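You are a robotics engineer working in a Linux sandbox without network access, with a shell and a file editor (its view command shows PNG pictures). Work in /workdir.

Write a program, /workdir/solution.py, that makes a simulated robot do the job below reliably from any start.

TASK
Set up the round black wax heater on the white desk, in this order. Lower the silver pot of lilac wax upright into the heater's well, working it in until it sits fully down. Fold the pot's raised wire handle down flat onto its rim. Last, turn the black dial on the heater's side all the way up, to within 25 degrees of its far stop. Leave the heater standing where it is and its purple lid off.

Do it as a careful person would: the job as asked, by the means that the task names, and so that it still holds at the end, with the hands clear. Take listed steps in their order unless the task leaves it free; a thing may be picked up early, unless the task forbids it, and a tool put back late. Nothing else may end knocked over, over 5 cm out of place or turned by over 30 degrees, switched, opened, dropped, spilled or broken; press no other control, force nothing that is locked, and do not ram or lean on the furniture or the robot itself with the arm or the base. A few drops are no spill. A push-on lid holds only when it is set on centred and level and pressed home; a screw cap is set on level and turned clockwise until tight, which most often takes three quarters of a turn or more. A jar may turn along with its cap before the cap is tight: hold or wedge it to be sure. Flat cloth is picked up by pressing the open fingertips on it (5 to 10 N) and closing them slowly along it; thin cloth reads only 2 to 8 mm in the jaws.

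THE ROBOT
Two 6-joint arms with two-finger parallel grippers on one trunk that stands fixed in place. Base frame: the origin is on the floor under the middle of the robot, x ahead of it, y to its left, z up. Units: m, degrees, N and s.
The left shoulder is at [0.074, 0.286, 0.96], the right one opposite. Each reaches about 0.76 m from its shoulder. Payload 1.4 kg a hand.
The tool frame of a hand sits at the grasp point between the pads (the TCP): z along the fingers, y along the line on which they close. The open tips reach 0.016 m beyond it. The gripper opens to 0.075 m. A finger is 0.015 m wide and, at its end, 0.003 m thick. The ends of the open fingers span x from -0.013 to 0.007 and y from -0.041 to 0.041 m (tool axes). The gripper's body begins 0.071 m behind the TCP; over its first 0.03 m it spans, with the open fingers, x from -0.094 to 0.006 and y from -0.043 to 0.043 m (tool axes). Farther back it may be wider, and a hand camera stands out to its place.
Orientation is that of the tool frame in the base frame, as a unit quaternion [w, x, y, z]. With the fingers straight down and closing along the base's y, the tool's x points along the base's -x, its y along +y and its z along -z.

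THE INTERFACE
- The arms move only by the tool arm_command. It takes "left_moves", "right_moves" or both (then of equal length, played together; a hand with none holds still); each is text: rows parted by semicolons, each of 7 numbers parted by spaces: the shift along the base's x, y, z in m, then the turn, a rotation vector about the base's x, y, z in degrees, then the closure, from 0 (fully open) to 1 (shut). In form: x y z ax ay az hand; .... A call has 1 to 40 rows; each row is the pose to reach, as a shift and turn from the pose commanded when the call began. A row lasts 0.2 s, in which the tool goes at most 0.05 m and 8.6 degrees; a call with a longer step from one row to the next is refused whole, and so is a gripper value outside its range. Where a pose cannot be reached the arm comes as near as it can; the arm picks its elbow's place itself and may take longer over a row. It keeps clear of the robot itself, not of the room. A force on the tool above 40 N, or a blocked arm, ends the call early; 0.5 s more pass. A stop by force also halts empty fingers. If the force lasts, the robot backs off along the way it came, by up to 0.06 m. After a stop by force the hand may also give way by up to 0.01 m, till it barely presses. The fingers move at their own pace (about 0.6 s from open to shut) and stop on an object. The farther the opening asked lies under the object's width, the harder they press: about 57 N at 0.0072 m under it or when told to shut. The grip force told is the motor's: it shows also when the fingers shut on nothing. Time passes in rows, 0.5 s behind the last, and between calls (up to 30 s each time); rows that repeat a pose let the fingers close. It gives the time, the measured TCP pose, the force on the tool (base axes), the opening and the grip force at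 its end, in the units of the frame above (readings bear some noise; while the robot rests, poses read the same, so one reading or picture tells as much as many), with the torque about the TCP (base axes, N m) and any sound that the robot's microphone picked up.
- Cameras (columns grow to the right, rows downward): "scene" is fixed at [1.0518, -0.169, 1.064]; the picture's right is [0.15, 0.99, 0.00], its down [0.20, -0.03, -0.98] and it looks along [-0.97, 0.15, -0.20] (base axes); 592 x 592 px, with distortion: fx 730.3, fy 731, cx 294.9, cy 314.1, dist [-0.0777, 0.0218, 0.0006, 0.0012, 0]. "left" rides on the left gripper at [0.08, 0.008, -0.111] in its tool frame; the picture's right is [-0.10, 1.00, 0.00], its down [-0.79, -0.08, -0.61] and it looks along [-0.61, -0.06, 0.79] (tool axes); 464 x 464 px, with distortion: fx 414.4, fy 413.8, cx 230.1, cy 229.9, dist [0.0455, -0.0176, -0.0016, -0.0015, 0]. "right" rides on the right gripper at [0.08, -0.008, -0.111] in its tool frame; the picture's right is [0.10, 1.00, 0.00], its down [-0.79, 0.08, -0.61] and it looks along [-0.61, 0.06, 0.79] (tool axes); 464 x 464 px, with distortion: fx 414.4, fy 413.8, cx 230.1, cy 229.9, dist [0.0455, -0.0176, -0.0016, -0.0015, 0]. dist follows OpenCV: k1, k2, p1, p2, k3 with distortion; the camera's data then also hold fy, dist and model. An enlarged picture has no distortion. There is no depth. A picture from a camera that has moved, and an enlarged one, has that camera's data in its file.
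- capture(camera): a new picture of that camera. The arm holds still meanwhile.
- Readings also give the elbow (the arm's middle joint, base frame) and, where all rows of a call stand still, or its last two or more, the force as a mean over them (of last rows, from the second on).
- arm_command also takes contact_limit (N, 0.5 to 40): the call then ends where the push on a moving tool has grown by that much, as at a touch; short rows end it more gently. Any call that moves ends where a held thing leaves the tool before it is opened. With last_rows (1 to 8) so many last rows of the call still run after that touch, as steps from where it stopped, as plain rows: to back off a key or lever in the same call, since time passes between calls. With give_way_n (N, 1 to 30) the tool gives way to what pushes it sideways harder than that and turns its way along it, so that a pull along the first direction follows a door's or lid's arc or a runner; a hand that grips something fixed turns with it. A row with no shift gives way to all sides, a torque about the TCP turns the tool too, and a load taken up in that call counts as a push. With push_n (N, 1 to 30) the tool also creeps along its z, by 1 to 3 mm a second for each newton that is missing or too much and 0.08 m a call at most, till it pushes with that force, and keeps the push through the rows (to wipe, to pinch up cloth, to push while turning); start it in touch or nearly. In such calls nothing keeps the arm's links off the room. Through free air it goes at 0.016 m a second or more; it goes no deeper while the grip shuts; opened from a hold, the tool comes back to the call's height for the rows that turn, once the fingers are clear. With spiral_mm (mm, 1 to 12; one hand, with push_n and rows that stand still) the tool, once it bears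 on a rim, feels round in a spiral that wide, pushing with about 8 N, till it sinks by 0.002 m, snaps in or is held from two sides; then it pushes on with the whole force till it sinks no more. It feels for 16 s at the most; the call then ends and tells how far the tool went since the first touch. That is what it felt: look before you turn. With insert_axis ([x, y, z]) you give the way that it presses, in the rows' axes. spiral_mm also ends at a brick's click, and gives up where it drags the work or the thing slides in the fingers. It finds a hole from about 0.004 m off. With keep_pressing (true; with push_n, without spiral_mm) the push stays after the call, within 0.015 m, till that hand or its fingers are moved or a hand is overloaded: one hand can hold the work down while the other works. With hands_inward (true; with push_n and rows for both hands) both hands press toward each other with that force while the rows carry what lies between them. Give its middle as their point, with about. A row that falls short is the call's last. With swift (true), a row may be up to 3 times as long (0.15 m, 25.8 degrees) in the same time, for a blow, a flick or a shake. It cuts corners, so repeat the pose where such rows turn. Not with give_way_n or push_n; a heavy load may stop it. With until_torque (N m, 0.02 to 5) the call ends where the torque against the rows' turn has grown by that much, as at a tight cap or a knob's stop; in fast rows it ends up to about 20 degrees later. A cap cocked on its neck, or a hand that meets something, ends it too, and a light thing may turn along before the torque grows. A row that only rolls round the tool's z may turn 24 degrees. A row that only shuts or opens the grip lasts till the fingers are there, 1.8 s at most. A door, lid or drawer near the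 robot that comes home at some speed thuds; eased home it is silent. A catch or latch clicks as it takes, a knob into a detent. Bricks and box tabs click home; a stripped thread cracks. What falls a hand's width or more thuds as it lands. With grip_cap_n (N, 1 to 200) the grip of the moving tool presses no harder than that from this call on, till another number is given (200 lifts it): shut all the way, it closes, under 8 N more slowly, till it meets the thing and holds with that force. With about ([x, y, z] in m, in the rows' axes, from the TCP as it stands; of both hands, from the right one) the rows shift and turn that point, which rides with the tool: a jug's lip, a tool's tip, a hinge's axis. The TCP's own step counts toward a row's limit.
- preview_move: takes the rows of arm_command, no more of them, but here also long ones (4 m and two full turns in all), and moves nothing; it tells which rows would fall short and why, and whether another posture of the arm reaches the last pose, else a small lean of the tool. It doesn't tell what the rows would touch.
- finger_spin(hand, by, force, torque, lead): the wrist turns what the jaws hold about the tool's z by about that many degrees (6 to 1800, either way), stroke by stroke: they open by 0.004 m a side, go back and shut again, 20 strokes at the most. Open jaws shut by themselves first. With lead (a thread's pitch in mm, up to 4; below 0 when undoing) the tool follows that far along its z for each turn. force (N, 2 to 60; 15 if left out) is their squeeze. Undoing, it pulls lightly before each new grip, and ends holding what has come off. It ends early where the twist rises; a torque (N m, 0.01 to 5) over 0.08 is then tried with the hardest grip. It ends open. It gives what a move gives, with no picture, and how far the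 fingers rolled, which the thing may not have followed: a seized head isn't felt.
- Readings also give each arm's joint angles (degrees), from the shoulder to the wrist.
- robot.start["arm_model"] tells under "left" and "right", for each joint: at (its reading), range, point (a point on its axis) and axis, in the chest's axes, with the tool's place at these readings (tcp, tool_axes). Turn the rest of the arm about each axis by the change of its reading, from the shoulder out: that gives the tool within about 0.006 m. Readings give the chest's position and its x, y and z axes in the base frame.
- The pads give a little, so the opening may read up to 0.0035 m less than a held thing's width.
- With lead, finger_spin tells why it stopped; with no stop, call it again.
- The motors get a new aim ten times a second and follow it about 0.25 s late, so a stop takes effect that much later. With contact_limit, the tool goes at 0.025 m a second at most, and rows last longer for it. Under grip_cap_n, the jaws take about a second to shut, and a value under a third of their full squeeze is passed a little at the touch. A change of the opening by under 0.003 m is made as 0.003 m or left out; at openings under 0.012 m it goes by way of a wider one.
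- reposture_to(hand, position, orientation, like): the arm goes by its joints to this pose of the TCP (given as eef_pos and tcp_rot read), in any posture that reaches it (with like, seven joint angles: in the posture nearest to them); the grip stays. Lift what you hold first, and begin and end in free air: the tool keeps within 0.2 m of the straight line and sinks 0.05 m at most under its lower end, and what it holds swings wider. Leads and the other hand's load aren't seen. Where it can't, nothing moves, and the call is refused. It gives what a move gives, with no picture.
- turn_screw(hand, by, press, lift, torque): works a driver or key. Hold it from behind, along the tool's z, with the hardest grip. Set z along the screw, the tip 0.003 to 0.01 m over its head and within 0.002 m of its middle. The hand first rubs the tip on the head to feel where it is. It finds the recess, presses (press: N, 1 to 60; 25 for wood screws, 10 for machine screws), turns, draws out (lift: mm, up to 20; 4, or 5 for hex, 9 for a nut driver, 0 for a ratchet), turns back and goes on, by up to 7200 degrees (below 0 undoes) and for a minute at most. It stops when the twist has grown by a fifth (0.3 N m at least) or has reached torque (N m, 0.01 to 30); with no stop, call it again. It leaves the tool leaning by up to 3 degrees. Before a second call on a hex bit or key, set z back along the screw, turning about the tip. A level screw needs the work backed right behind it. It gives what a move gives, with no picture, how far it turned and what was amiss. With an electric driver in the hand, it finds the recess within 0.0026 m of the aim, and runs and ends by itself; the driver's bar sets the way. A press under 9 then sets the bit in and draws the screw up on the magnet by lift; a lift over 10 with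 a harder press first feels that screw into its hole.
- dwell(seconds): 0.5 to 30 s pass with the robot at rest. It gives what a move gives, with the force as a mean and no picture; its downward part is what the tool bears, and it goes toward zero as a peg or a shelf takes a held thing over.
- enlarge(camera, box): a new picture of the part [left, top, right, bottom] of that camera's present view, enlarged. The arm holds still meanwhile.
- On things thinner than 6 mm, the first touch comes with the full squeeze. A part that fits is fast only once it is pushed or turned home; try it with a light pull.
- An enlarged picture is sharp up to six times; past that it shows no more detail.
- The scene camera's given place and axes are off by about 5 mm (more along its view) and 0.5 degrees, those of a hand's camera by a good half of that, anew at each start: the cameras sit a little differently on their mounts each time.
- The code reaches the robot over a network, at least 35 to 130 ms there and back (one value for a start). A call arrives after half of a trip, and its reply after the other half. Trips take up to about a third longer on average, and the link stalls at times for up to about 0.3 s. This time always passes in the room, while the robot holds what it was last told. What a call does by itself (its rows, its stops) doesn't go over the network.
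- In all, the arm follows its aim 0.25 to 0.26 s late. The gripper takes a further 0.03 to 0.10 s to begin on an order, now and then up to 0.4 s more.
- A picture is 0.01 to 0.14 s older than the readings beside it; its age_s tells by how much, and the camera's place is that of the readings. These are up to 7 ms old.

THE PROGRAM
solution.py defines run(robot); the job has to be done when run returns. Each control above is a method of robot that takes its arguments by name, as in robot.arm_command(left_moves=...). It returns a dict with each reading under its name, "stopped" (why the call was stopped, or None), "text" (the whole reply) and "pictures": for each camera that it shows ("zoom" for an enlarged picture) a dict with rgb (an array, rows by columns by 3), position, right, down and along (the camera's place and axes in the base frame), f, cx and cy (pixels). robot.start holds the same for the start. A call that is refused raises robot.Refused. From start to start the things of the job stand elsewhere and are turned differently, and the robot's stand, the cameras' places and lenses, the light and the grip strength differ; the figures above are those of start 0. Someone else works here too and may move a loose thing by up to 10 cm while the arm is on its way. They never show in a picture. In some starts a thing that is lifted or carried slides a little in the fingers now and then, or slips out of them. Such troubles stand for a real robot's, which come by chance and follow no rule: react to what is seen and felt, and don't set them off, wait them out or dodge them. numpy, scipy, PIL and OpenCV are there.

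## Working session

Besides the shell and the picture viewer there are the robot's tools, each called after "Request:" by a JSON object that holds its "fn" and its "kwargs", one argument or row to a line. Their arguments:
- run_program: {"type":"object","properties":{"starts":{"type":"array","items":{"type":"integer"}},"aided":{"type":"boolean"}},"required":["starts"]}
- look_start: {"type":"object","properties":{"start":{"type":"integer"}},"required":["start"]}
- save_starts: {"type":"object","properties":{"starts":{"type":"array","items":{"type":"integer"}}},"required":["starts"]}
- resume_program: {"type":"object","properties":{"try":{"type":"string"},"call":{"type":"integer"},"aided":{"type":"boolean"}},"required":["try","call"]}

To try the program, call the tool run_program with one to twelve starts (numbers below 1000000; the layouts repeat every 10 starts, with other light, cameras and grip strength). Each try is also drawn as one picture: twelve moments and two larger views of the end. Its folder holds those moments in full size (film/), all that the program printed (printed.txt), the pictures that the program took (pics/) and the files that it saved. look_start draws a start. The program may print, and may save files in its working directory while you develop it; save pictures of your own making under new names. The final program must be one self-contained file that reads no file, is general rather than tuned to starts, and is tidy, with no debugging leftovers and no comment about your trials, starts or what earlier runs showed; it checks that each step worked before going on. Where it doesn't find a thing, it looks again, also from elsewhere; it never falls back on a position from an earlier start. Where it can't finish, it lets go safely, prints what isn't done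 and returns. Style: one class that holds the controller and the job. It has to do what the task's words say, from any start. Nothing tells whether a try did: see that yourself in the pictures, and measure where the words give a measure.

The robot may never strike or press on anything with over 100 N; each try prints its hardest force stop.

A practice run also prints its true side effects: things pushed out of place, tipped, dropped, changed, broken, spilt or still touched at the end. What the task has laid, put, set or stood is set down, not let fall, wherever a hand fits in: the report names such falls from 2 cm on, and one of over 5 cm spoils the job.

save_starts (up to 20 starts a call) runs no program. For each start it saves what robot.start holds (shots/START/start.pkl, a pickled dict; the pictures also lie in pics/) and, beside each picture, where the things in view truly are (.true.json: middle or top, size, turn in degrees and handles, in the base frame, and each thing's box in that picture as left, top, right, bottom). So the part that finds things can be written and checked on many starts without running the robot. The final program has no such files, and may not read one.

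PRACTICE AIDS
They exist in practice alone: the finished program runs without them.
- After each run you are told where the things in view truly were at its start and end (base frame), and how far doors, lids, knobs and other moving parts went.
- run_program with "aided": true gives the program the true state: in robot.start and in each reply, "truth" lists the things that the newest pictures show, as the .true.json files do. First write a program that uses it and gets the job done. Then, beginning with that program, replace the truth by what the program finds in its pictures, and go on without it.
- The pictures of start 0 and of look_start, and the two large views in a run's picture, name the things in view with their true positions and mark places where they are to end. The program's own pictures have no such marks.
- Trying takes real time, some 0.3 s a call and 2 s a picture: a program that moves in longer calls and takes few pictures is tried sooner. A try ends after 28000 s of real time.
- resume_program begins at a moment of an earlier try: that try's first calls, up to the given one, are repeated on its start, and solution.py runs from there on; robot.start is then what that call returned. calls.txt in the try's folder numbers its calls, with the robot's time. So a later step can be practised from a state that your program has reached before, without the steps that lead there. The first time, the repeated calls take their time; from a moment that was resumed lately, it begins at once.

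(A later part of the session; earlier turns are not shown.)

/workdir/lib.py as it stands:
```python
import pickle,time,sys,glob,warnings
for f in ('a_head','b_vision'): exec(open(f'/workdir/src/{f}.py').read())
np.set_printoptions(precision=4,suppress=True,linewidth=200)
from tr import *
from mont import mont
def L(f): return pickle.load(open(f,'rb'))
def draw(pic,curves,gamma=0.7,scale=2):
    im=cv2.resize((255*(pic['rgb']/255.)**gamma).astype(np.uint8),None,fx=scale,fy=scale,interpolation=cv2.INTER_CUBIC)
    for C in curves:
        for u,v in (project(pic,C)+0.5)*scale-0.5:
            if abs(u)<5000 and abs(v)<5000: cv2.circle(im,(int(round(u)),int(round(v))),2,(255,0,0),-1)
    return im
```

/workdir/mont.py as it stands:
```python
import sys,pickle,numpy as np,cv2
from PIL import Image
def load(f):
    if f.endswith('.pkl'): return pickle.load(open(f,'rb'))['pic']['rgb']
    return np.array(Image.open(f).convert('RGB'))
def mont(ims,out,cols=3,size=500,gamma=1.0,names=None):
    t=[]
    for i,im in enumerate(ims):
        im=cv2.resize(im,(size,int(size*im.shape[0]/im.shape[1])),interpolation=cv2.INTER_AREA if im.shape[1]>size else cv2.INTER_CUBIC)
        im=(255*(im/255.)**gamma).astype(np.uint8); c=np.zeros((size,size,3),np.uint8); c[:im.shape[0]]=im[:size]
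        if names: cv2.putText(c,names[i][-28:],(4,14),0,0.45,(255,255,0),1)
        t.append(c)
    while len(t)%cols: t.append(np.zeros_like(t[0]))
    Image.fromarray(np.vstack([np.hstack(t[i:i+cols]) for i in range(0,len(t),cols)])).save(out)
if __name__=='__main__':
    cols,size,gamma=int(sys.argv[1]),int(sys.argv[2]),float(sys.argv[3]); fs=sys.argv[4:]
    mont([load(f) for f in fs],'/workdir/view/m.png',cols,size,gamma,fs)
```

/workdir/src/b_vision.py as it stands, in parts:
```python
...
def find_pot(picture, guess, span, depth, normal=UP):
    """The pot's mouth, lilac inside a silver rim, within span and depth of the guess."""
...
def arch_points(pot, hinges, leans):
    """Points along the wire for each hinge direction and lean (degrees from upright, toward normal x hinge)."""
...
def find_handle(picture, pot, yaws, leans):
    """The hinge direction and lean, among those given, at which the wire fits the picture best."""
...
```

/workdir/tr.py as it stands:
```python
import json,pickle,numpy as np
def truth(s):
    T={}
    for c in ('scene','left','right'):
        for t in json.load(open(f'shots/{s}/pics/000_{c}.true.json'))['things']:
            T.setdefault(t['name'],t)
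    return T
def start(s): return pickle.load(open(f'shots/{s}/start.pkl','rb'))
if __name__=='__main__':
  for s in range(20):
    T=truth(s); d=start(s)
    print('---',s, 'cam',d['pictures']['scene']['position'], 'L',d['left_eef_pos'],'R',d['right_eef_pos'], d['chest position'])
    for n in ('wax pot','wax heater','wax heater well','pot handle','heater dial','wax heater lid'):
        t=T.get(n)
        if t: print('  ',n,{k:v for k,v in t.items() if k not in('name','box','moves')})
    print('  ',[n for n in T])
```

Request:
{"fn": "run_program", "kwargs": {
  "starts": [4,10],
  "aided": true
}}

```text
start 4: the program ran to its end; ended at 206 s after 139 calls; force stops 0; side effects: none; picture: runs/008_start4/film.png
truly, at the start (base frame, m): wax pot middle [0.665, -0.006, 0.773], turned 138.0 degrees; wax heater well top [0.382, 0.107, 0.764], turned -45.0 degrees; pot handle middle [0.665, -0.006, 0.846], turned to 90.0 degrees (shut 0.0, open 100.0); heater dial middle [0.42, 0.021, 0.786], turned to 0.0 degrees (shut 0.0, open 240.0); wax heater middle [0.382, 0.107, 0.783], turned -45.0 degrees; wax heater cord middle [0.452, 0.158, 0.747]; wax heater plug middle [0.498, 0.219, 0.76], turned -27.0 degrees; wax heater lid middle [0.219, 0.318, 0.76], turned -45.0 degrees; round mouse mat middle [0.529, 0.284, 0.741], turned -45.0 degrees; mouse middle [0.519, 0.341, 0.761], turned -37.0 degrees; silver striped mouse middle [0.578, 0.291, 0.761], turned -31.0 degrees; mouse cord middle [0.506, 0.385, 0.752]
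truly, at the end (base frame, m): wax pot middle [0.385, 0.105, 0.797], turned 153.0 degrees; wax heater well top [0.382, 0.107, 0.764], turned -45.0 degrees; pot handle middle [0.368, 0.073, 0.833], turned to -0.0 degrees (shut 0.0, open 100.0); heater dial middle [0.42, 0.021, 0.786], turned to 239.3 degrees (shut 0.0, open 240.0); wax heater lid middle [0.219, 0.318, 0.76], turned -45.0 degrees; scooter handlebar middle [0.414, -0.536, 0.791], turned to 0.1 degrees (shut 0.0, open -66.0); mouse cord middle [0.506, 0.385, 0.752]; mouse middle [0.519, 0.341, 0.761], turned -37.0 degrees; wax heater plug middle [0.499, 0.219, 0.76], turned -27.0 degrees; lacquer tin lid middle [0.526, 0.64, 0.888], turned -51.0 degrees; round mouse mat middle [0.529, 0.284, 0.741], turned -45.0 degrees; wax heater middle [0.382, 0.107, 0.783], turned -45.0 degrees; wax heater cord middle [0.452, 0.158, 0.747]; lacquer tin middle [0.526, 0.64, 0.854], turned -51.0 degrees; silver striped mouse middle [0.578, 0.291, 0.761], turned -31.0 degrees; narrow paint brush middle [0.596, 0.433, 0.773], turned -48.0 degrees
truly, parts that move: pot handle turns from 0 (shut) to 100 (open) degrees: 90 at the start, -0 to 100 on the way, -0 at the end; heater dial turns from 0 (shut) to 240 (open) degrees: 0 at the start, 0 to 239.3 on the way, 239.3 at the end; fn key slides from 0 (shut) to 3 (open) mm: -0 at the start, -0 to -0 on the way, -0 at the end; alt key slides from 0 (shut) to 3 (open) mm: -0 at the start, -0 to -0 on the way, -0 at the end; ctrl key slides from 0 (shut) to 3 (open) mm: -0 at the start, -0 to -0 on the way, -0 at the end; z key slides from 0 (shut) to 3 (open) mm: -0 at the start, -0 to -0 on the way, -0 at the end; shift key slides from 0 (shut) to 3 (open) mm: -0 at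 the start, -0 to -0 on the way, -0 at the end; x key slides from 0 (shut) to 3 (open) mm: -0 at the start, -0 to -0 on the way, -0 at the end
Done: the pot is seated, its handle is flat and the dial is turned up.

start 10: the program ran to its end; ended at 190 s after 121 calls; force stops 0; side effects: none; picture: runs/008_start10/film.png
truly, at the start (base frame, m): wax pot middle [0.493, -0.115, 0.773], turned 145.0 degrees; wax heater well top [0.382, 0.037, 0.764], turned -45.0 degrees; pot handle middle [0.493, -0.115, 0.846], turned to 90.0 degrees (shut 0.0, open 100.0); heater dial middle [0.42, -0.05, 0.786], turned to 0.0 degrees (shut 0.0, open 240.0); wax heater middle [0.382, 0.037, 0.783], turned -45.0 degrees; wax heater lid middle [0.219, 0.247, 0.76], turned -45.0 degrees; wax heater cord middle [0.452, 0.087, 0.747]; wax heater plug middle [0.498, 0.148, 0.76], turned -27.0 degrees; round mouse mat middle [0.529, 0.214, 0.741], turned -45.0 degrees; mouse middle [0.519, 0.27, 0.761], turned -37.0 degrees; scooter handlebar middle [0.414, -0.607, 0.791], turned to 0.1 degrees (shut 0.0, open -66.0); mouse cord middle [0.506, 0.314, 0.752]
truly, at the end (base frame, m): wax pot middle [0.382, 0.04, 0.797], turned -134.0 degrees; wax heater well top [0.382, 0.037, 0.764], turned -45.0 degrees; pot handle middle [0.378, 0.044, 0.869], turned to 100.0 degrees (shut 0.0, open 100.0); heater dial middle [0.42, -0.05, 0.786], turned to 0.0 degrees (shut 0.0, open 240.0); wax heater lid middle [0.219, 0.247, 0.76], turned -45.0 degrees; scooter handlebar middle [0.414, -0.607, 0.791], turned to 0.1 degrees (shut 0.0, open -66.0); mouse cord middle [0.506, 0.314, 0.752]; mouse middle [0.519, 0.27, 0.761], turned -37.0 degrees; narrow paint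 brush middle [0.596, 0.363, 0.773], turned -48.0 degrees; round mouse mat middle [0.529, 0.214, 0.741], turned -45.0 degrees; narrow paint brush middle [0.61, 0.39, 0.773], turned -50.0 degrees; mouse plug middle [0.589, 0.449, 0.744], turned 140.0 degrees; wax heater plug middle [0.498, 0.148, 0.76], turned -27.0 degrees; old modem middle [0.617, 0.362, 0.754], turned -48.0 degrees; silver striped mouse middle [0.578, 0.221, 0.761], turned -31.0 degrees; tall carton middle [0.66, 0.499, 0.841], turned -49.0 degrees
truly, parts that move: pot handle turns from 0 (shut) to 100 (open) degrees: 90 at the start, 88.9 to 100 on the way, 100 at the end; heater dial turns from 0 (shut) to 240 (open) degrees: 0 at the start, 0 to 0 on the way, 0 at the end; scooter handlebar turns from 0 (shut) to -66 (open) degrees: 0.1 at the start, 0.1 to 0.1 on the way, 0.1 at the end; space key slides from 0 (shut) to 3 (open) mm: -0 at the start, -0 to -0 on the way, -0 at the end; v key slides from 0 (shut) to 3 (open) mm: -0 at the start, -0 to -0 on the way, -0 at the end; b key slides from 0 (shut) to 3 (open) mm: -0 at the start, -0 to -0 on the way, -0 at the end; right alt key slides from 0 (shut) to 3 (open) mm: -0 at the start, -0 to -0 on the way, -0 at the end; comma key slides from 0 (shut) to 3 (open) mm: -0 at the start, -0 to -0 on the way, -0 at the end
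Not done: folding the handle, turning the dial up (the handle doesn't lie flat).
```

```bash
cd /workdir && grep -E "HANDLE|SIGHT|PLAN|WELL|!!" runs/008_start10/log.txt | cut -c1-170; grep -A22 -m1 HANDLE runs/008_start10/log.txt | cut -c1-150; echo; grep -A75 -m1 DIAL0 runs/008_start4/log.txt | cut -c1-150; grep -E "HANDLE|!!" runs/008_start4/log.txt | cut -c1-170
```

```text
  WELL 002_s_see_well_examine ('0.84', '[7.9 2.4 -2.7]', '(-0.2 0.1)')
 PLAN right az -35 tilt 26 handle yaw 146 lean 1 score 0.72 T pot-well [111.0 -152.0 -24.0] tilt 0 yaw 145.0 h 90.0 heater [0.382 0.037] dial 0.0
 PLAN right az -37 tilt 25 handle yaw 146 lean 0 score 0.65 T pot-well [111.0 -152.0 -24.0] tilt 0 yaw 145.0 h 90.0 heater [0.382 0.037] dial 0.0
  WELL 006_s_see_well_take_pot ('0.53', '[8.0 2.4 -2.6]', '(-0.2 0.1)')
  WELL 007_l_see_well_take_pot ('0.96', '[-6.8 12.0 -16.1]', '(3.5 -2.2)')
 SIGHT mid [9.6 -0.9 99.1] foot [10.0 -0.4 36.1] tilt [-0.7 -0.9] T pot-well [9.0 1.0 101.0] tilt 1 yaw -131.0 h 90.5 heater [0.382 0.037] dial 0.0
 SIGHT mid [0.1 -1.4 75.4] foot [0.1 -1.5 12.4] tilt [0.1 0.2] T pot-well [-1.0 1.0 78.0] tilt 0 yaw -131.0 h 90.5 heater [0.382 0.037] dial 0.0
 SIGHT mid [-1.7 1.5 64.5] foot [-1.7 1.5 1.5] tilt [-0.  0.] T pot-well [-2.0 2.0 65.0] tilt 0 yaw -131.0 h 90.5 heater [0.382 0.037] dial 0.0
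 SIGHT mid [-2.4 1.6 50.7] foot [-2.4 1.6 -12.3] tilt [ 0.1 -0. ] T pot-well [-2.0 2.0 51.0] tilt 0 yaw -131.0 h 90.5 heater [0.382 0.037] dial 0.0
 SIGHT mid [0.0 3.1 0.6] foot [0.4 3.6 -62.4] tilt [-0.7 -0.9] T pot-well [0.0 3.0 1.0] tilt 1 yaw -131.0 h 90.8 heater [0.382 0.037] dial 0.0
 SIGHT mid [0.7 2.8 -0.1] foot [0.8 2.9 -63.1] tilt [-0.1 -0.3] T pot-well [1.0 2.0 0.0] tilt 0 yaw -131.0 h 90.8 heater [0.382 0.037] dial 0.0
 HANDLE yaw -40 lean -52.0 score 0.61 T pot-well [1.0 2.0 0.0] tilt 0 yaw -131.0 h 90.8 heater [0.382 0.037] dial 0.0
 HANDLE yaw -39 lean -55.5 score 0.53 T pot-well [1.0 3.0 0.0] tilt 0 yaw -131.0 h 100.0 heater [0.382 0.037] dial 0.0
 HANDLE yaw -39 lean -55.0 score 0.56 T pot-well [0.0 2.0 0.0] tilt 0 yaw -132.0 h 100.0 heater [0.382 0.037] dial 0.0
 HANDLE yaw -40 lean -55.5 score 0.52 T pot-well [0.0 3.0 0.0] tilt 0 yaw -132.0 h 100.0 heater [0.382 0.037] dial 0.0
 HANDLE yaw -40 lean -55.5 score 0.51 T pot-well [0.0 3.0 0.0] tilt 0 yaw -133.0 h 100.0 heater [0.382 0.037] dial 0.0
 HANDLE yaw -40 lean -55.0 score 0.55 T pot-well [0.0 3.0 0.0] tilt 0 yaw -133.0 h 100.0 heater [0.382 0.037] dial 0.0
 HANDLE yaw -39 lean -55.5 score 0.51 T pot-well [0.0 3.0 0.0] tilt 0 yaw -133.0 h 100.0 heater [0.382 0.037] dial 0.0
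 HANDLE yaw -39 lean -55.5 score 0.52 T pot-well [0.0 3.0 0.0] tilt 0 yaw -134.0 h 100.0 heater [0.382 0.037] dial 0.0
 HANDLE yaw -39 lean -55.5 score 0.51 T pot-well [0.0 3.0 0.0] tilt 0 yaw -134.0 h 100.0 heater [0.382 0.037] dial 0.0
 HANDLE yaw -39 lean -55.0 score 0.54 T pot-well [0.0 3.0 0.0] tilt 0 yaw -134.0 h 100.0 heater [0.382 0.037] dial 0.0
 HANDLE yaw -40 lean -52.0 score 0.61 T pot-well [1.0 2.0 0.0] tilt 0 yaw -131.0 h 90.8 heater [0.382 0.037] dial 0.0
#39 t48 r push_handle<fold_handle [0.361 0.004 0.936] err [-0.6 -2.7 1.1] [ 0. -1. -0.] F [-2.8, -2.7, -0.5] w 0.0
#40 t50 r push_handle<fold_handle [0.363 0.008 0.892] err [1.8 1.6 5.4] [ 0. -0. -0.] F [1.1, 0.0, 1.8] w 0.0
#41 t51 r settle<push_handle [0.361 0.007 0.887] err [0.1 0.5 0.1] [ 0. -0. -0.] F [0.8, -0.1, 1.2] w 0.0
#42 t54 r push_handle<fold_handle [ 0.349 -0.009  0.843] err [2.8 2.7 12.4] [ 1. -1. -0.] F [-3.3, -2.8, 11.9] w 0.0
#43 t56 r push_handle<fold_handle [ 0.345 -0.015  0.91 ] err [-4.5 -5.3 -24.7] [-2.  2.  0.] F [-0.5, 0.5, -2.2] w 0.0
#44 t58 r push_handle<fold_handle [ 0.292 -0.067  0.918] err [2.7 4.9 7.8] [ 1. -1.  0.] F [2.2, 2.6, 0.4] w 0.0
#45 t59 r swing<look_at [ 0.316 -0.044  0.887] err [-4.7 -5.2 -2.2] [-0.  1.  0.] F [-1.3, -3.3, -0.7] w 0.0749
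  POT  021_r_see_pot_see_handle ('0.76', '[2.1 -1.4 -0.5]', '(-0.1 1.0)') guess off [-4.8 -0.7 5.2]
 HANDLE yaw -39 lean -55.5 score 0.53 T pot-well [1.0 3.0 0.0] tilt 0 yaw -131.0 h 100.0 heater [0.382 0.037] dial 0.0
#47 t62 r push_handle<fold_handle [0.361 0.007 0.936] err [2.1 -0.0 2.0] [ 0. -1. -0.] F [-1.8, -3.2, -1.8] w 0.0
#48 t64 r push_handle<fold_handle [0.36  0.01  0.888] err [1.8 2.7 4.8] [-0. -0. -0.] F [-0.4, 1.1, 2.7] w 0.0
#49 t65 r settle<push_handle [0.358 0.007 0.882] err [-1.0 -0.0 -1.6] [0. 0. 0.] F [0.7, 0.2, 0.6] w 0.0
#50 t68 r push_handle<fold_handle [ 0.354 -0.002  0.841] err [8.5 7.8 11.0] [ 2. -2.  0.] F [-1.8, -1.9, 3.3] w 0.0
#51 t70 r push_handle<fold_handle [ 0.345 -0.012  0.912] err [-9.5 -10.8 -22.4] [-3.  3.  0.] F [0.4, 0.0, -2.5] w 0.0
#52 t72 r push_handle<fold_handle [ 0.293 -0.065  0.92 ] err [4.2 5.3 8.3] [ 1. -1. -0.] F [2.3, 3.0, 0.4] w 0.0
#53 t73 r swing<look_at [ 0.314 -0.045  0.889] err [-6.0 -5.6 -0.8] [-0.  1.  0.] F [-2.3, -2.6, -0.5] w 0.0749
  POT  022_r_see_pot_see_handle ('0.82', '[2.2 -1.1 -0.2]', '(-0.1 1.0)') guess off [-5.7 -1.5 5.5]
 HANDLE yaw -39 lean -55.0 score 0.56 T pot-well [0.0 2.0 0.0] tilt 0 yaw -132.0 h 100.0 heater [0.382 0.037] dial 0.0
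#55 t75 r push_handle<fold_handle [0.36  0.008 0.935] err [2.3 1.3 0.3] [ 0. -1. -0.] F [-2.2, -3.3, -1.1] w 0.0
#56 t77 r push_handle<fold_handle [0.36  0.009 0.889] err [1.4 2.3 5.2] [ 0. -1. -0.] F [2.1, 0.8, 2.1] w 0.0
#57 t78 r settle<push_handle [0.358 0.007 0.884] err [-0.2 0.2 -0.3] [-0.  0.  0.] F [-2.8, -0.5, 0.7] w 0.0
#58 t81 r push_handle<fold_handle [ 0.351 -0.005  0.845] err [5.7 5.4 14.6] [ 1. -1. -0.] F [-2.3, -2.7, 9.4] w 0.0

 DIAL0 right [0.421 0.021 0.788] angle -109 score 0.32 az 109.7 T pot-well [3.0 -3.0 0.0] tilt 0 yaw 153.0 h -0.0 heater [0.382 0.108] dial 0.0
#79 t113 r swing<turn_dial [ 0.439 -0.025  0.822] err [2.2 1.5 -7.5] [-1.  1.  0.] F [3.3, 1.0, -1.7] w 0.0561
#80 t114 r turn_dial<run [ 0.434 -0.01   0.8  ] err [1.8 2.5 10.7] [ 1. -1.  1.] F [-0.9, -1.5, 1.3] w 0.0561
  DIAL 030_r_see_dial_turn_dial ('[-4.1 -2.8 2.7]', 'angle 1 score 0.56') T pot-well [3.0 -3.0 0.0] tilt 0 yaw 153.0 h -0.0 heater [0.382 0.108] dial 
#82 t116 r turn_dial<run [0.42  0.001 0.793] err [-1.2 -0.0 0.6] [-0. -0.  0.] F [-2.1, -1.7, 3.5] w 0.0561
  DIAL 031_r_see_dial_turn_dial ('[-0.9 3.1 -1.4]', 'angle -1 score 0.65') T pot-well [3.0 -3.0 0.0] tilt 0 yaw 153.0 h -0.0 heater [0.382 0.108] dial
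#84 t117 r turn_dial<run [0.415 0.012 0.788] err [-1.7 -3.7 -3.1] [-1.  0.  0.] F [-1.3, -2.5, 4.6] w 0.0561
#85 t118 r settle<turn_dial [0.417 0.017 0.791] err [0.5 1.0 0.2] [ 0.  0. -0.] F [-1.6, -2.0, 1.6] w 0.0561
#86 t121 r GRIP 1.0 w 0.0329 15.1 moved [0.5 0.3 -0.1]
#87 t125 r turn_dial<run [0.418 0.015 0.79 ] err [-1.0 -2.8 -1.7] [-1. -1.  1.] F [-3.7, -1.9, 0.0] w 0.0325
#88 t127 r GRIP 0.25 w 0.0567 0.0 moved [-1.4 1.2 0.5]
#89 t128 r turn_dial<run [ 0.427 -0.001  0.789] err [2.8 1.7 -1.6] [ 0.  0. -0.] F [3.2, 1.6, 0.0] w 0.0567
#90 t131 r turn_dial<run [ 0.427 -0.01   0.795] err [0.5 2.2 3.9] [0. 0. 0.] F [0.8, -0.3, 2.1] w 0.0567
  DIAL 032_r_see_dial_turn_dial ('[0.8 -0.5 1.0]', 'angle 53 score 0.53') T pot-well [3.0 -3.0 0.0] tilt 0 yaw 153.0 h -0.0 heater [0.382 0.108] dial 
#92 t132 r turn_dial<run [0.418 0.001 0.789] err [-3.0 -2.6 -2.6] [-0.  0.  0.] F [-0.5, -2.1, 3.2] w 0.0567
  DIAL 033_r_see_dial_turn_dial ('[-0.3 -1.1 -0.5]', 'angle 52 score 0.62') T pot-well [3.0 -3.0 0.0] tilt 0 yaw 153.0 h -0.0 heater [0.382 0.108] dia
#94 t133 r turn_dial<run [0.417 0.015 0.794] err [0.1 0.4 2.4] [0. 0. 0.] F [-1.8, -1.7, 1.7] w 0.0567
#95 t134 r settle<turn_dial [0.418 0.014 0.791] err [0.6 0.1 -0.9] [-0. -0. -0.] F [-1.5, -1.9, 3.0] w 0.0567
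#96 t137 r GRIP 1.0 w 0.0335 14.3 moved [0.4 0.7 0.9]
#97 t141 r turn_dial<run [0.419 0.013 0.79 ] err [-1.0 -2.6 -2.4] [-1. -0.  1.] F [-3.5, -3.3, 0.7] w 0.0329
#98 t143 r GRIP 0.25 w 0.0558 0.0 moved [1.8 1.8 0.4]
#99 t144 r turn_dial<run [ 0.426 -0.004  0.785] err [-1.9 0.0 -5.1] [-0.  1. -1.] F [3.2, 1.5, -1.3] w 0.0558
#100 t147 r turn_dial<run [ 0.431 -0.012  0.8  ] err [4.2 2.2 8.5] [ 1. -0.  1.] F [1.2, 1.1, 1.2] w 0.0558
  DIAL 034_r_see_dial_turn_dial ('[0.9 -1.1 0.7]', 'angle 113 score 0.50') T pot-well [3.0 -3.0 0.0] tilt 0 yaw 153.0 h -0.0 heater [0.382 0.108] dial
#102 t148 r turn_dial<run [0.418 0.001 0.789] err [-3.7 -0.5 -3.3] [-1. -0.  0.] F [-0.5, -1.3, 1.9] w 0.0558
  DIAL 035_r_see_dial_turn_dial ('[-0.5 1.6 -1.1]', 'angle 113 score 0.63') T pot-well [3.0 -3.0 0.0] tilt 0 yaw 153.0 h -0.0 heater [0.382 0.108] dia
#104 t149 r turn_dial<run [0.418 0.013 0.793] err [0.8 -1.4 2.2] [ 0. -0. -0.] F [-1.5, -2.1, 0.8] w 0.0558
#105 t150 r settle<turn_dial [0.417 0.014 0.79 ] err [-0.8 -0.7 -1.3] [-0.  0.  0.] F [-2.7, -3.1, 3.4] w 0.0558
#106 t153 r GRIP 1.0 w 0.0335 15.7 moved [1.5 1.1 1.5]
#107 t157 r turn_dial<run [0.419 0.013 0.79 ] err [-1.1 -2.6 -2.3] [-1.  0.  0.] F [-6.9, -3.6, -0.4] w 0.0332
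#108 t159 r GRIP 0.25 w 0.0564 0.1 moved [-0.5 0.7 0.2]
#109 t160 r turn_dial<run [ 0.43  -0.002  0.789] err [4.9 2.8 -0.3] [ 0. -1. -0.] F [2.8, 2.3, 0.3] w 0.0564
#110 t163 r turn_dial<run [ 0.426 -0.014  0.793] err [-1.7 0.1 1.8] [0. 1. 0.] F [0.9, 0.8, 0.2] w 0.0564
  DIAL 036_r_see_dial_turn_dial ('[0.1 0.4 0.9]', 'angle 170 score 0.59') T pot-well [3.0 -3.0 0.0] tilt 0 yaw 153.0 h -0.0 heater [0.382 0.108] dial 
#112 t164 r turn_dial<run [0.418 0.001 0.788] err [-3.2 -2.9 -3.7] [-0.  0.  1.] F [-1.4, -1.8, 2.0] w 0.0564
  DIAL 037_r_see_dial_turn_dial ('[-0.6 -0.1 -0.6]', 'angle 172 score 0.63') T pot-well [3.0 -3.0 0.0] tilt 0 yaw 153.0 h -0.0 heater [0.382 0.108] di
#114 t166 r turn_dial<run [0.419 0.016 0.795] err [1.8 1.1 3.6] [ 0. -1.  0.] F [-2.3, -3.2, 3.3] w 0.0564
#115 t166 r settle<turn_dial [0.418 0.017 0.793] err [1.3 1.9 1.8] [ 0. -0. -0.] F [0.3, -1.0, 2.0] w 0.0564
#116 t168 r settle<turn_dial [0.416 0.015 0.79 ] err [-1.0 0.2 -1.6] [-0.  0. -0.] F [0.3, -0.4, 1.0] w 0.0564
#117 t170 r GRIP 1.0 w 0.0338 15.3 moved [1.5 0.5 1.6]
#118 t174 r turn_dial<run [0.419 0.013 0.79 ] err [-0.5 -2.7 -1.7] [-1. -0.  1.] F [-0.8, -0.5, -0.1] w 0.0338
#119 t176 r GRIP 0.25 w 0.0567 0.1 moved [-0.5 -0.1 -0.1]
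#120 t177 r turn_dial<run [ 0.427 -0.003  0.789] err [2.4 2.0 -0.7] [-0. -0. -1.] F [1.3, 0.2, 2.2] w 0.0567
#121 t180 r turn_dial<run [ 0.425 -0.014  0.791] err [-2.5 -0.4 -0.5] [0. 1. 0.] F [1.8, 1.0, 0.9] w 0.0567
  DIAL 038_r_see_dial_turn_dial ('[0.9 -1.0 0.8]', 'angle 223 score 0.56') T pot-well [3.0 -3.0 0.0] tilt 0 yaw 153.0 h -0.0 heater [0.382 0.108] dial
#123 t181 r turn_dial<run [0.419 0.001 0.792] err [-2.7 -2.0 -0.3] [-0. -0.  0.] F [-2.5, -1.9, 3.6] w 0.0567
  DIAL 039_r_see_dial_turn_dial ('[-0.5 -0.5 -0.9]', 'angle 222 score 0.60') T pot-well [3.0 -3.0 0.0] tilt 0 yaw 153.0 h -0.0 heater [0.382 0.108] di
#125 t183 r turn_dial<run [0.417 0.012 0.791] err [-0.4 -1.2 -0.4] [0. 0. 0.] F [-2.9, -4.0, 4.3] w 0.0567
#126 t185 r GRIP 1.0 w 0.0338 14.4 moved [1.2 1.1 0.9]
#127 t187 r turn_dial<run [0.419 0.012 0.792] err [0.5 -1.2 -0.6] [-1. -1.  0.] F [-2.4, -2.0, 1.1] w 0.0338
#128 t189 r GRIP 0.25 w 0.0567 0.2 moved [-0.6 1.1 0.2]
#129 t190 r turn_dial<run [ 0.428 -0.001  0.792] err [3.1 4.1 -0.1] [ 0.  0. -0.] F [1.6, 2.2, -0.1] w 0.0567
#130 t191 r turn_dial<run [ 0.424 -0.015  0.789] err [-3.7 -0.2 -2.6] [0. 1. 1.] F [1.3, 1.4, -0.6] w 0.0567
  DIAL 040_r_see_dial_turn_dial ('[1.9 -1.3 0.7]', 'angle 240 score 0.52') T pot-well [3.0 -2.0 0.0] tilt 0 yaw 153.0 h -0.0 heater [0.382 0.107] dial
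#132 t192 r turn_dial<run [ 0.422 -0.005  0.792] err [-1.5 -5.2 0.4] [-0. -0. -0.] F [-1.9, -2.0, 0.6] w 0.0567
  DIAL 041_r_see_dial_turn_dial ('[-2.5 3.1 -0.1]', 'angle 241 score 0.54') T pot-well [3.0 -2.0 0.0] tilt 0 yaw 153.0 h -0.0 heater [0.382 0.107] dia
#134 t194 r turn_dial<run [ 0.433 -0.024  0.827] err [1.4 3.1 -4.9] [ 0.  0. -0.] F [0.1, 0.7, -2.1] w 0.0567
#135 t195 l GRIP 0.0 w 0.075 0.0 moved [0.0 0.0 0.0]
#136 t196 l swing<park [0.294 0.385 1.   ] err [-0.5 -0.4 0.4] [ 0. -0. -0.] F [-2.1, -0.8, -0.9] w 0.075
#137 t198 r GRIP 0.0 w 0.0747 0.0 moved [-0.1 0.1 0.0]
#138 t199 r withdraw<run [ 0.409 -0.082  0.877] err [4.2 1.0 3.4] [ 0. -0. -0.] F [2.6, 1.5, -2.0] w 0.0747
#139 t206 r swing<park [ 0.291 -0.384  0.998] err [-3.7 1.2 -1.6] [0. 0. 1.] F [-0.4, 0.7, -2.0] w 0.0747
 HANDLE yaw -29 lean -2.0 score 0.63 T pot-well [2.0 -3.0 0.0] tilt 0 yaw 153.0 h 87.7 heater [0.382 0.108] dial 0.0
 HANDLE yaw -31 lean 11.0 score 0.62 T pot-well [3.0 -3.0 0.0] tilt 0 yaw 153.0 h 100.0 heater [0.382 0.108] dial 0.0
 HANDLE yaw -29 lean -25.5 score 0.67 T pot-well [3.0 -3.0 0.0] tilt 0 yaw 153.0 h 63.7 heater [0.382 0.108] dial 0.0
 HANDLE yaw -31 lean -92.0 score 0.66 T pot-well [3.0 -3.0 0.0] tilt 0 yaw 153.0 h -0.0 heater [0.382 0.108] dial 0.0
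```

```bash
cd /workdir && cat > t10.py <<'EOF'
from lib import *
ims=[]
fs=[sorted(glob.glob('runs/008_start10/*see_handle*'))[i] for i in (0,1)]+sorted(glob.glob('runs/008_start4/*see_handle*'))
for f in fs:
    d=L(f); pic=d['pic']; c=np.array(d['truth']['wax pot']['centre'])+[0,0,0.033]
    pot=find_pot(pic,c,0.035,0.025); h=find_handle(pic,pot,np.arange(0,180,1.5),np.arange(-90,91,1.5))
    print(f,h.yaw,h.lean,h.score)
    ims.append(draw(pic,[arch_points(pot,h.hinge,np.array(h.lean))[::2]],scale=2,gamma=0.8))
mont(ims,'view/m.png',3,500)
EOF
python3 t10.py
```

```text
runs/008_start10/020_r_see_pot_see_handle.pkl 140.5 52.0 0.61536723
runs/008_start10/021_r_see_pot_see_handle.pkl 49.5 9.5 0.58447
runs/008_start4/024_l_see_pot_see_handle.pkl 151.0 2.0 0.63437897
runs/008_start4/025_l_see_pot_see_handle.pkl 149.5 -11.0 0.6191318
runs/008_start4/026_l_see_pot_see_handle.pkl 151.0 25.5 0.6673693
runs/008_start4/027_l_see_pot_see_handle.pkl 152.0 92.0 0.6637467
```

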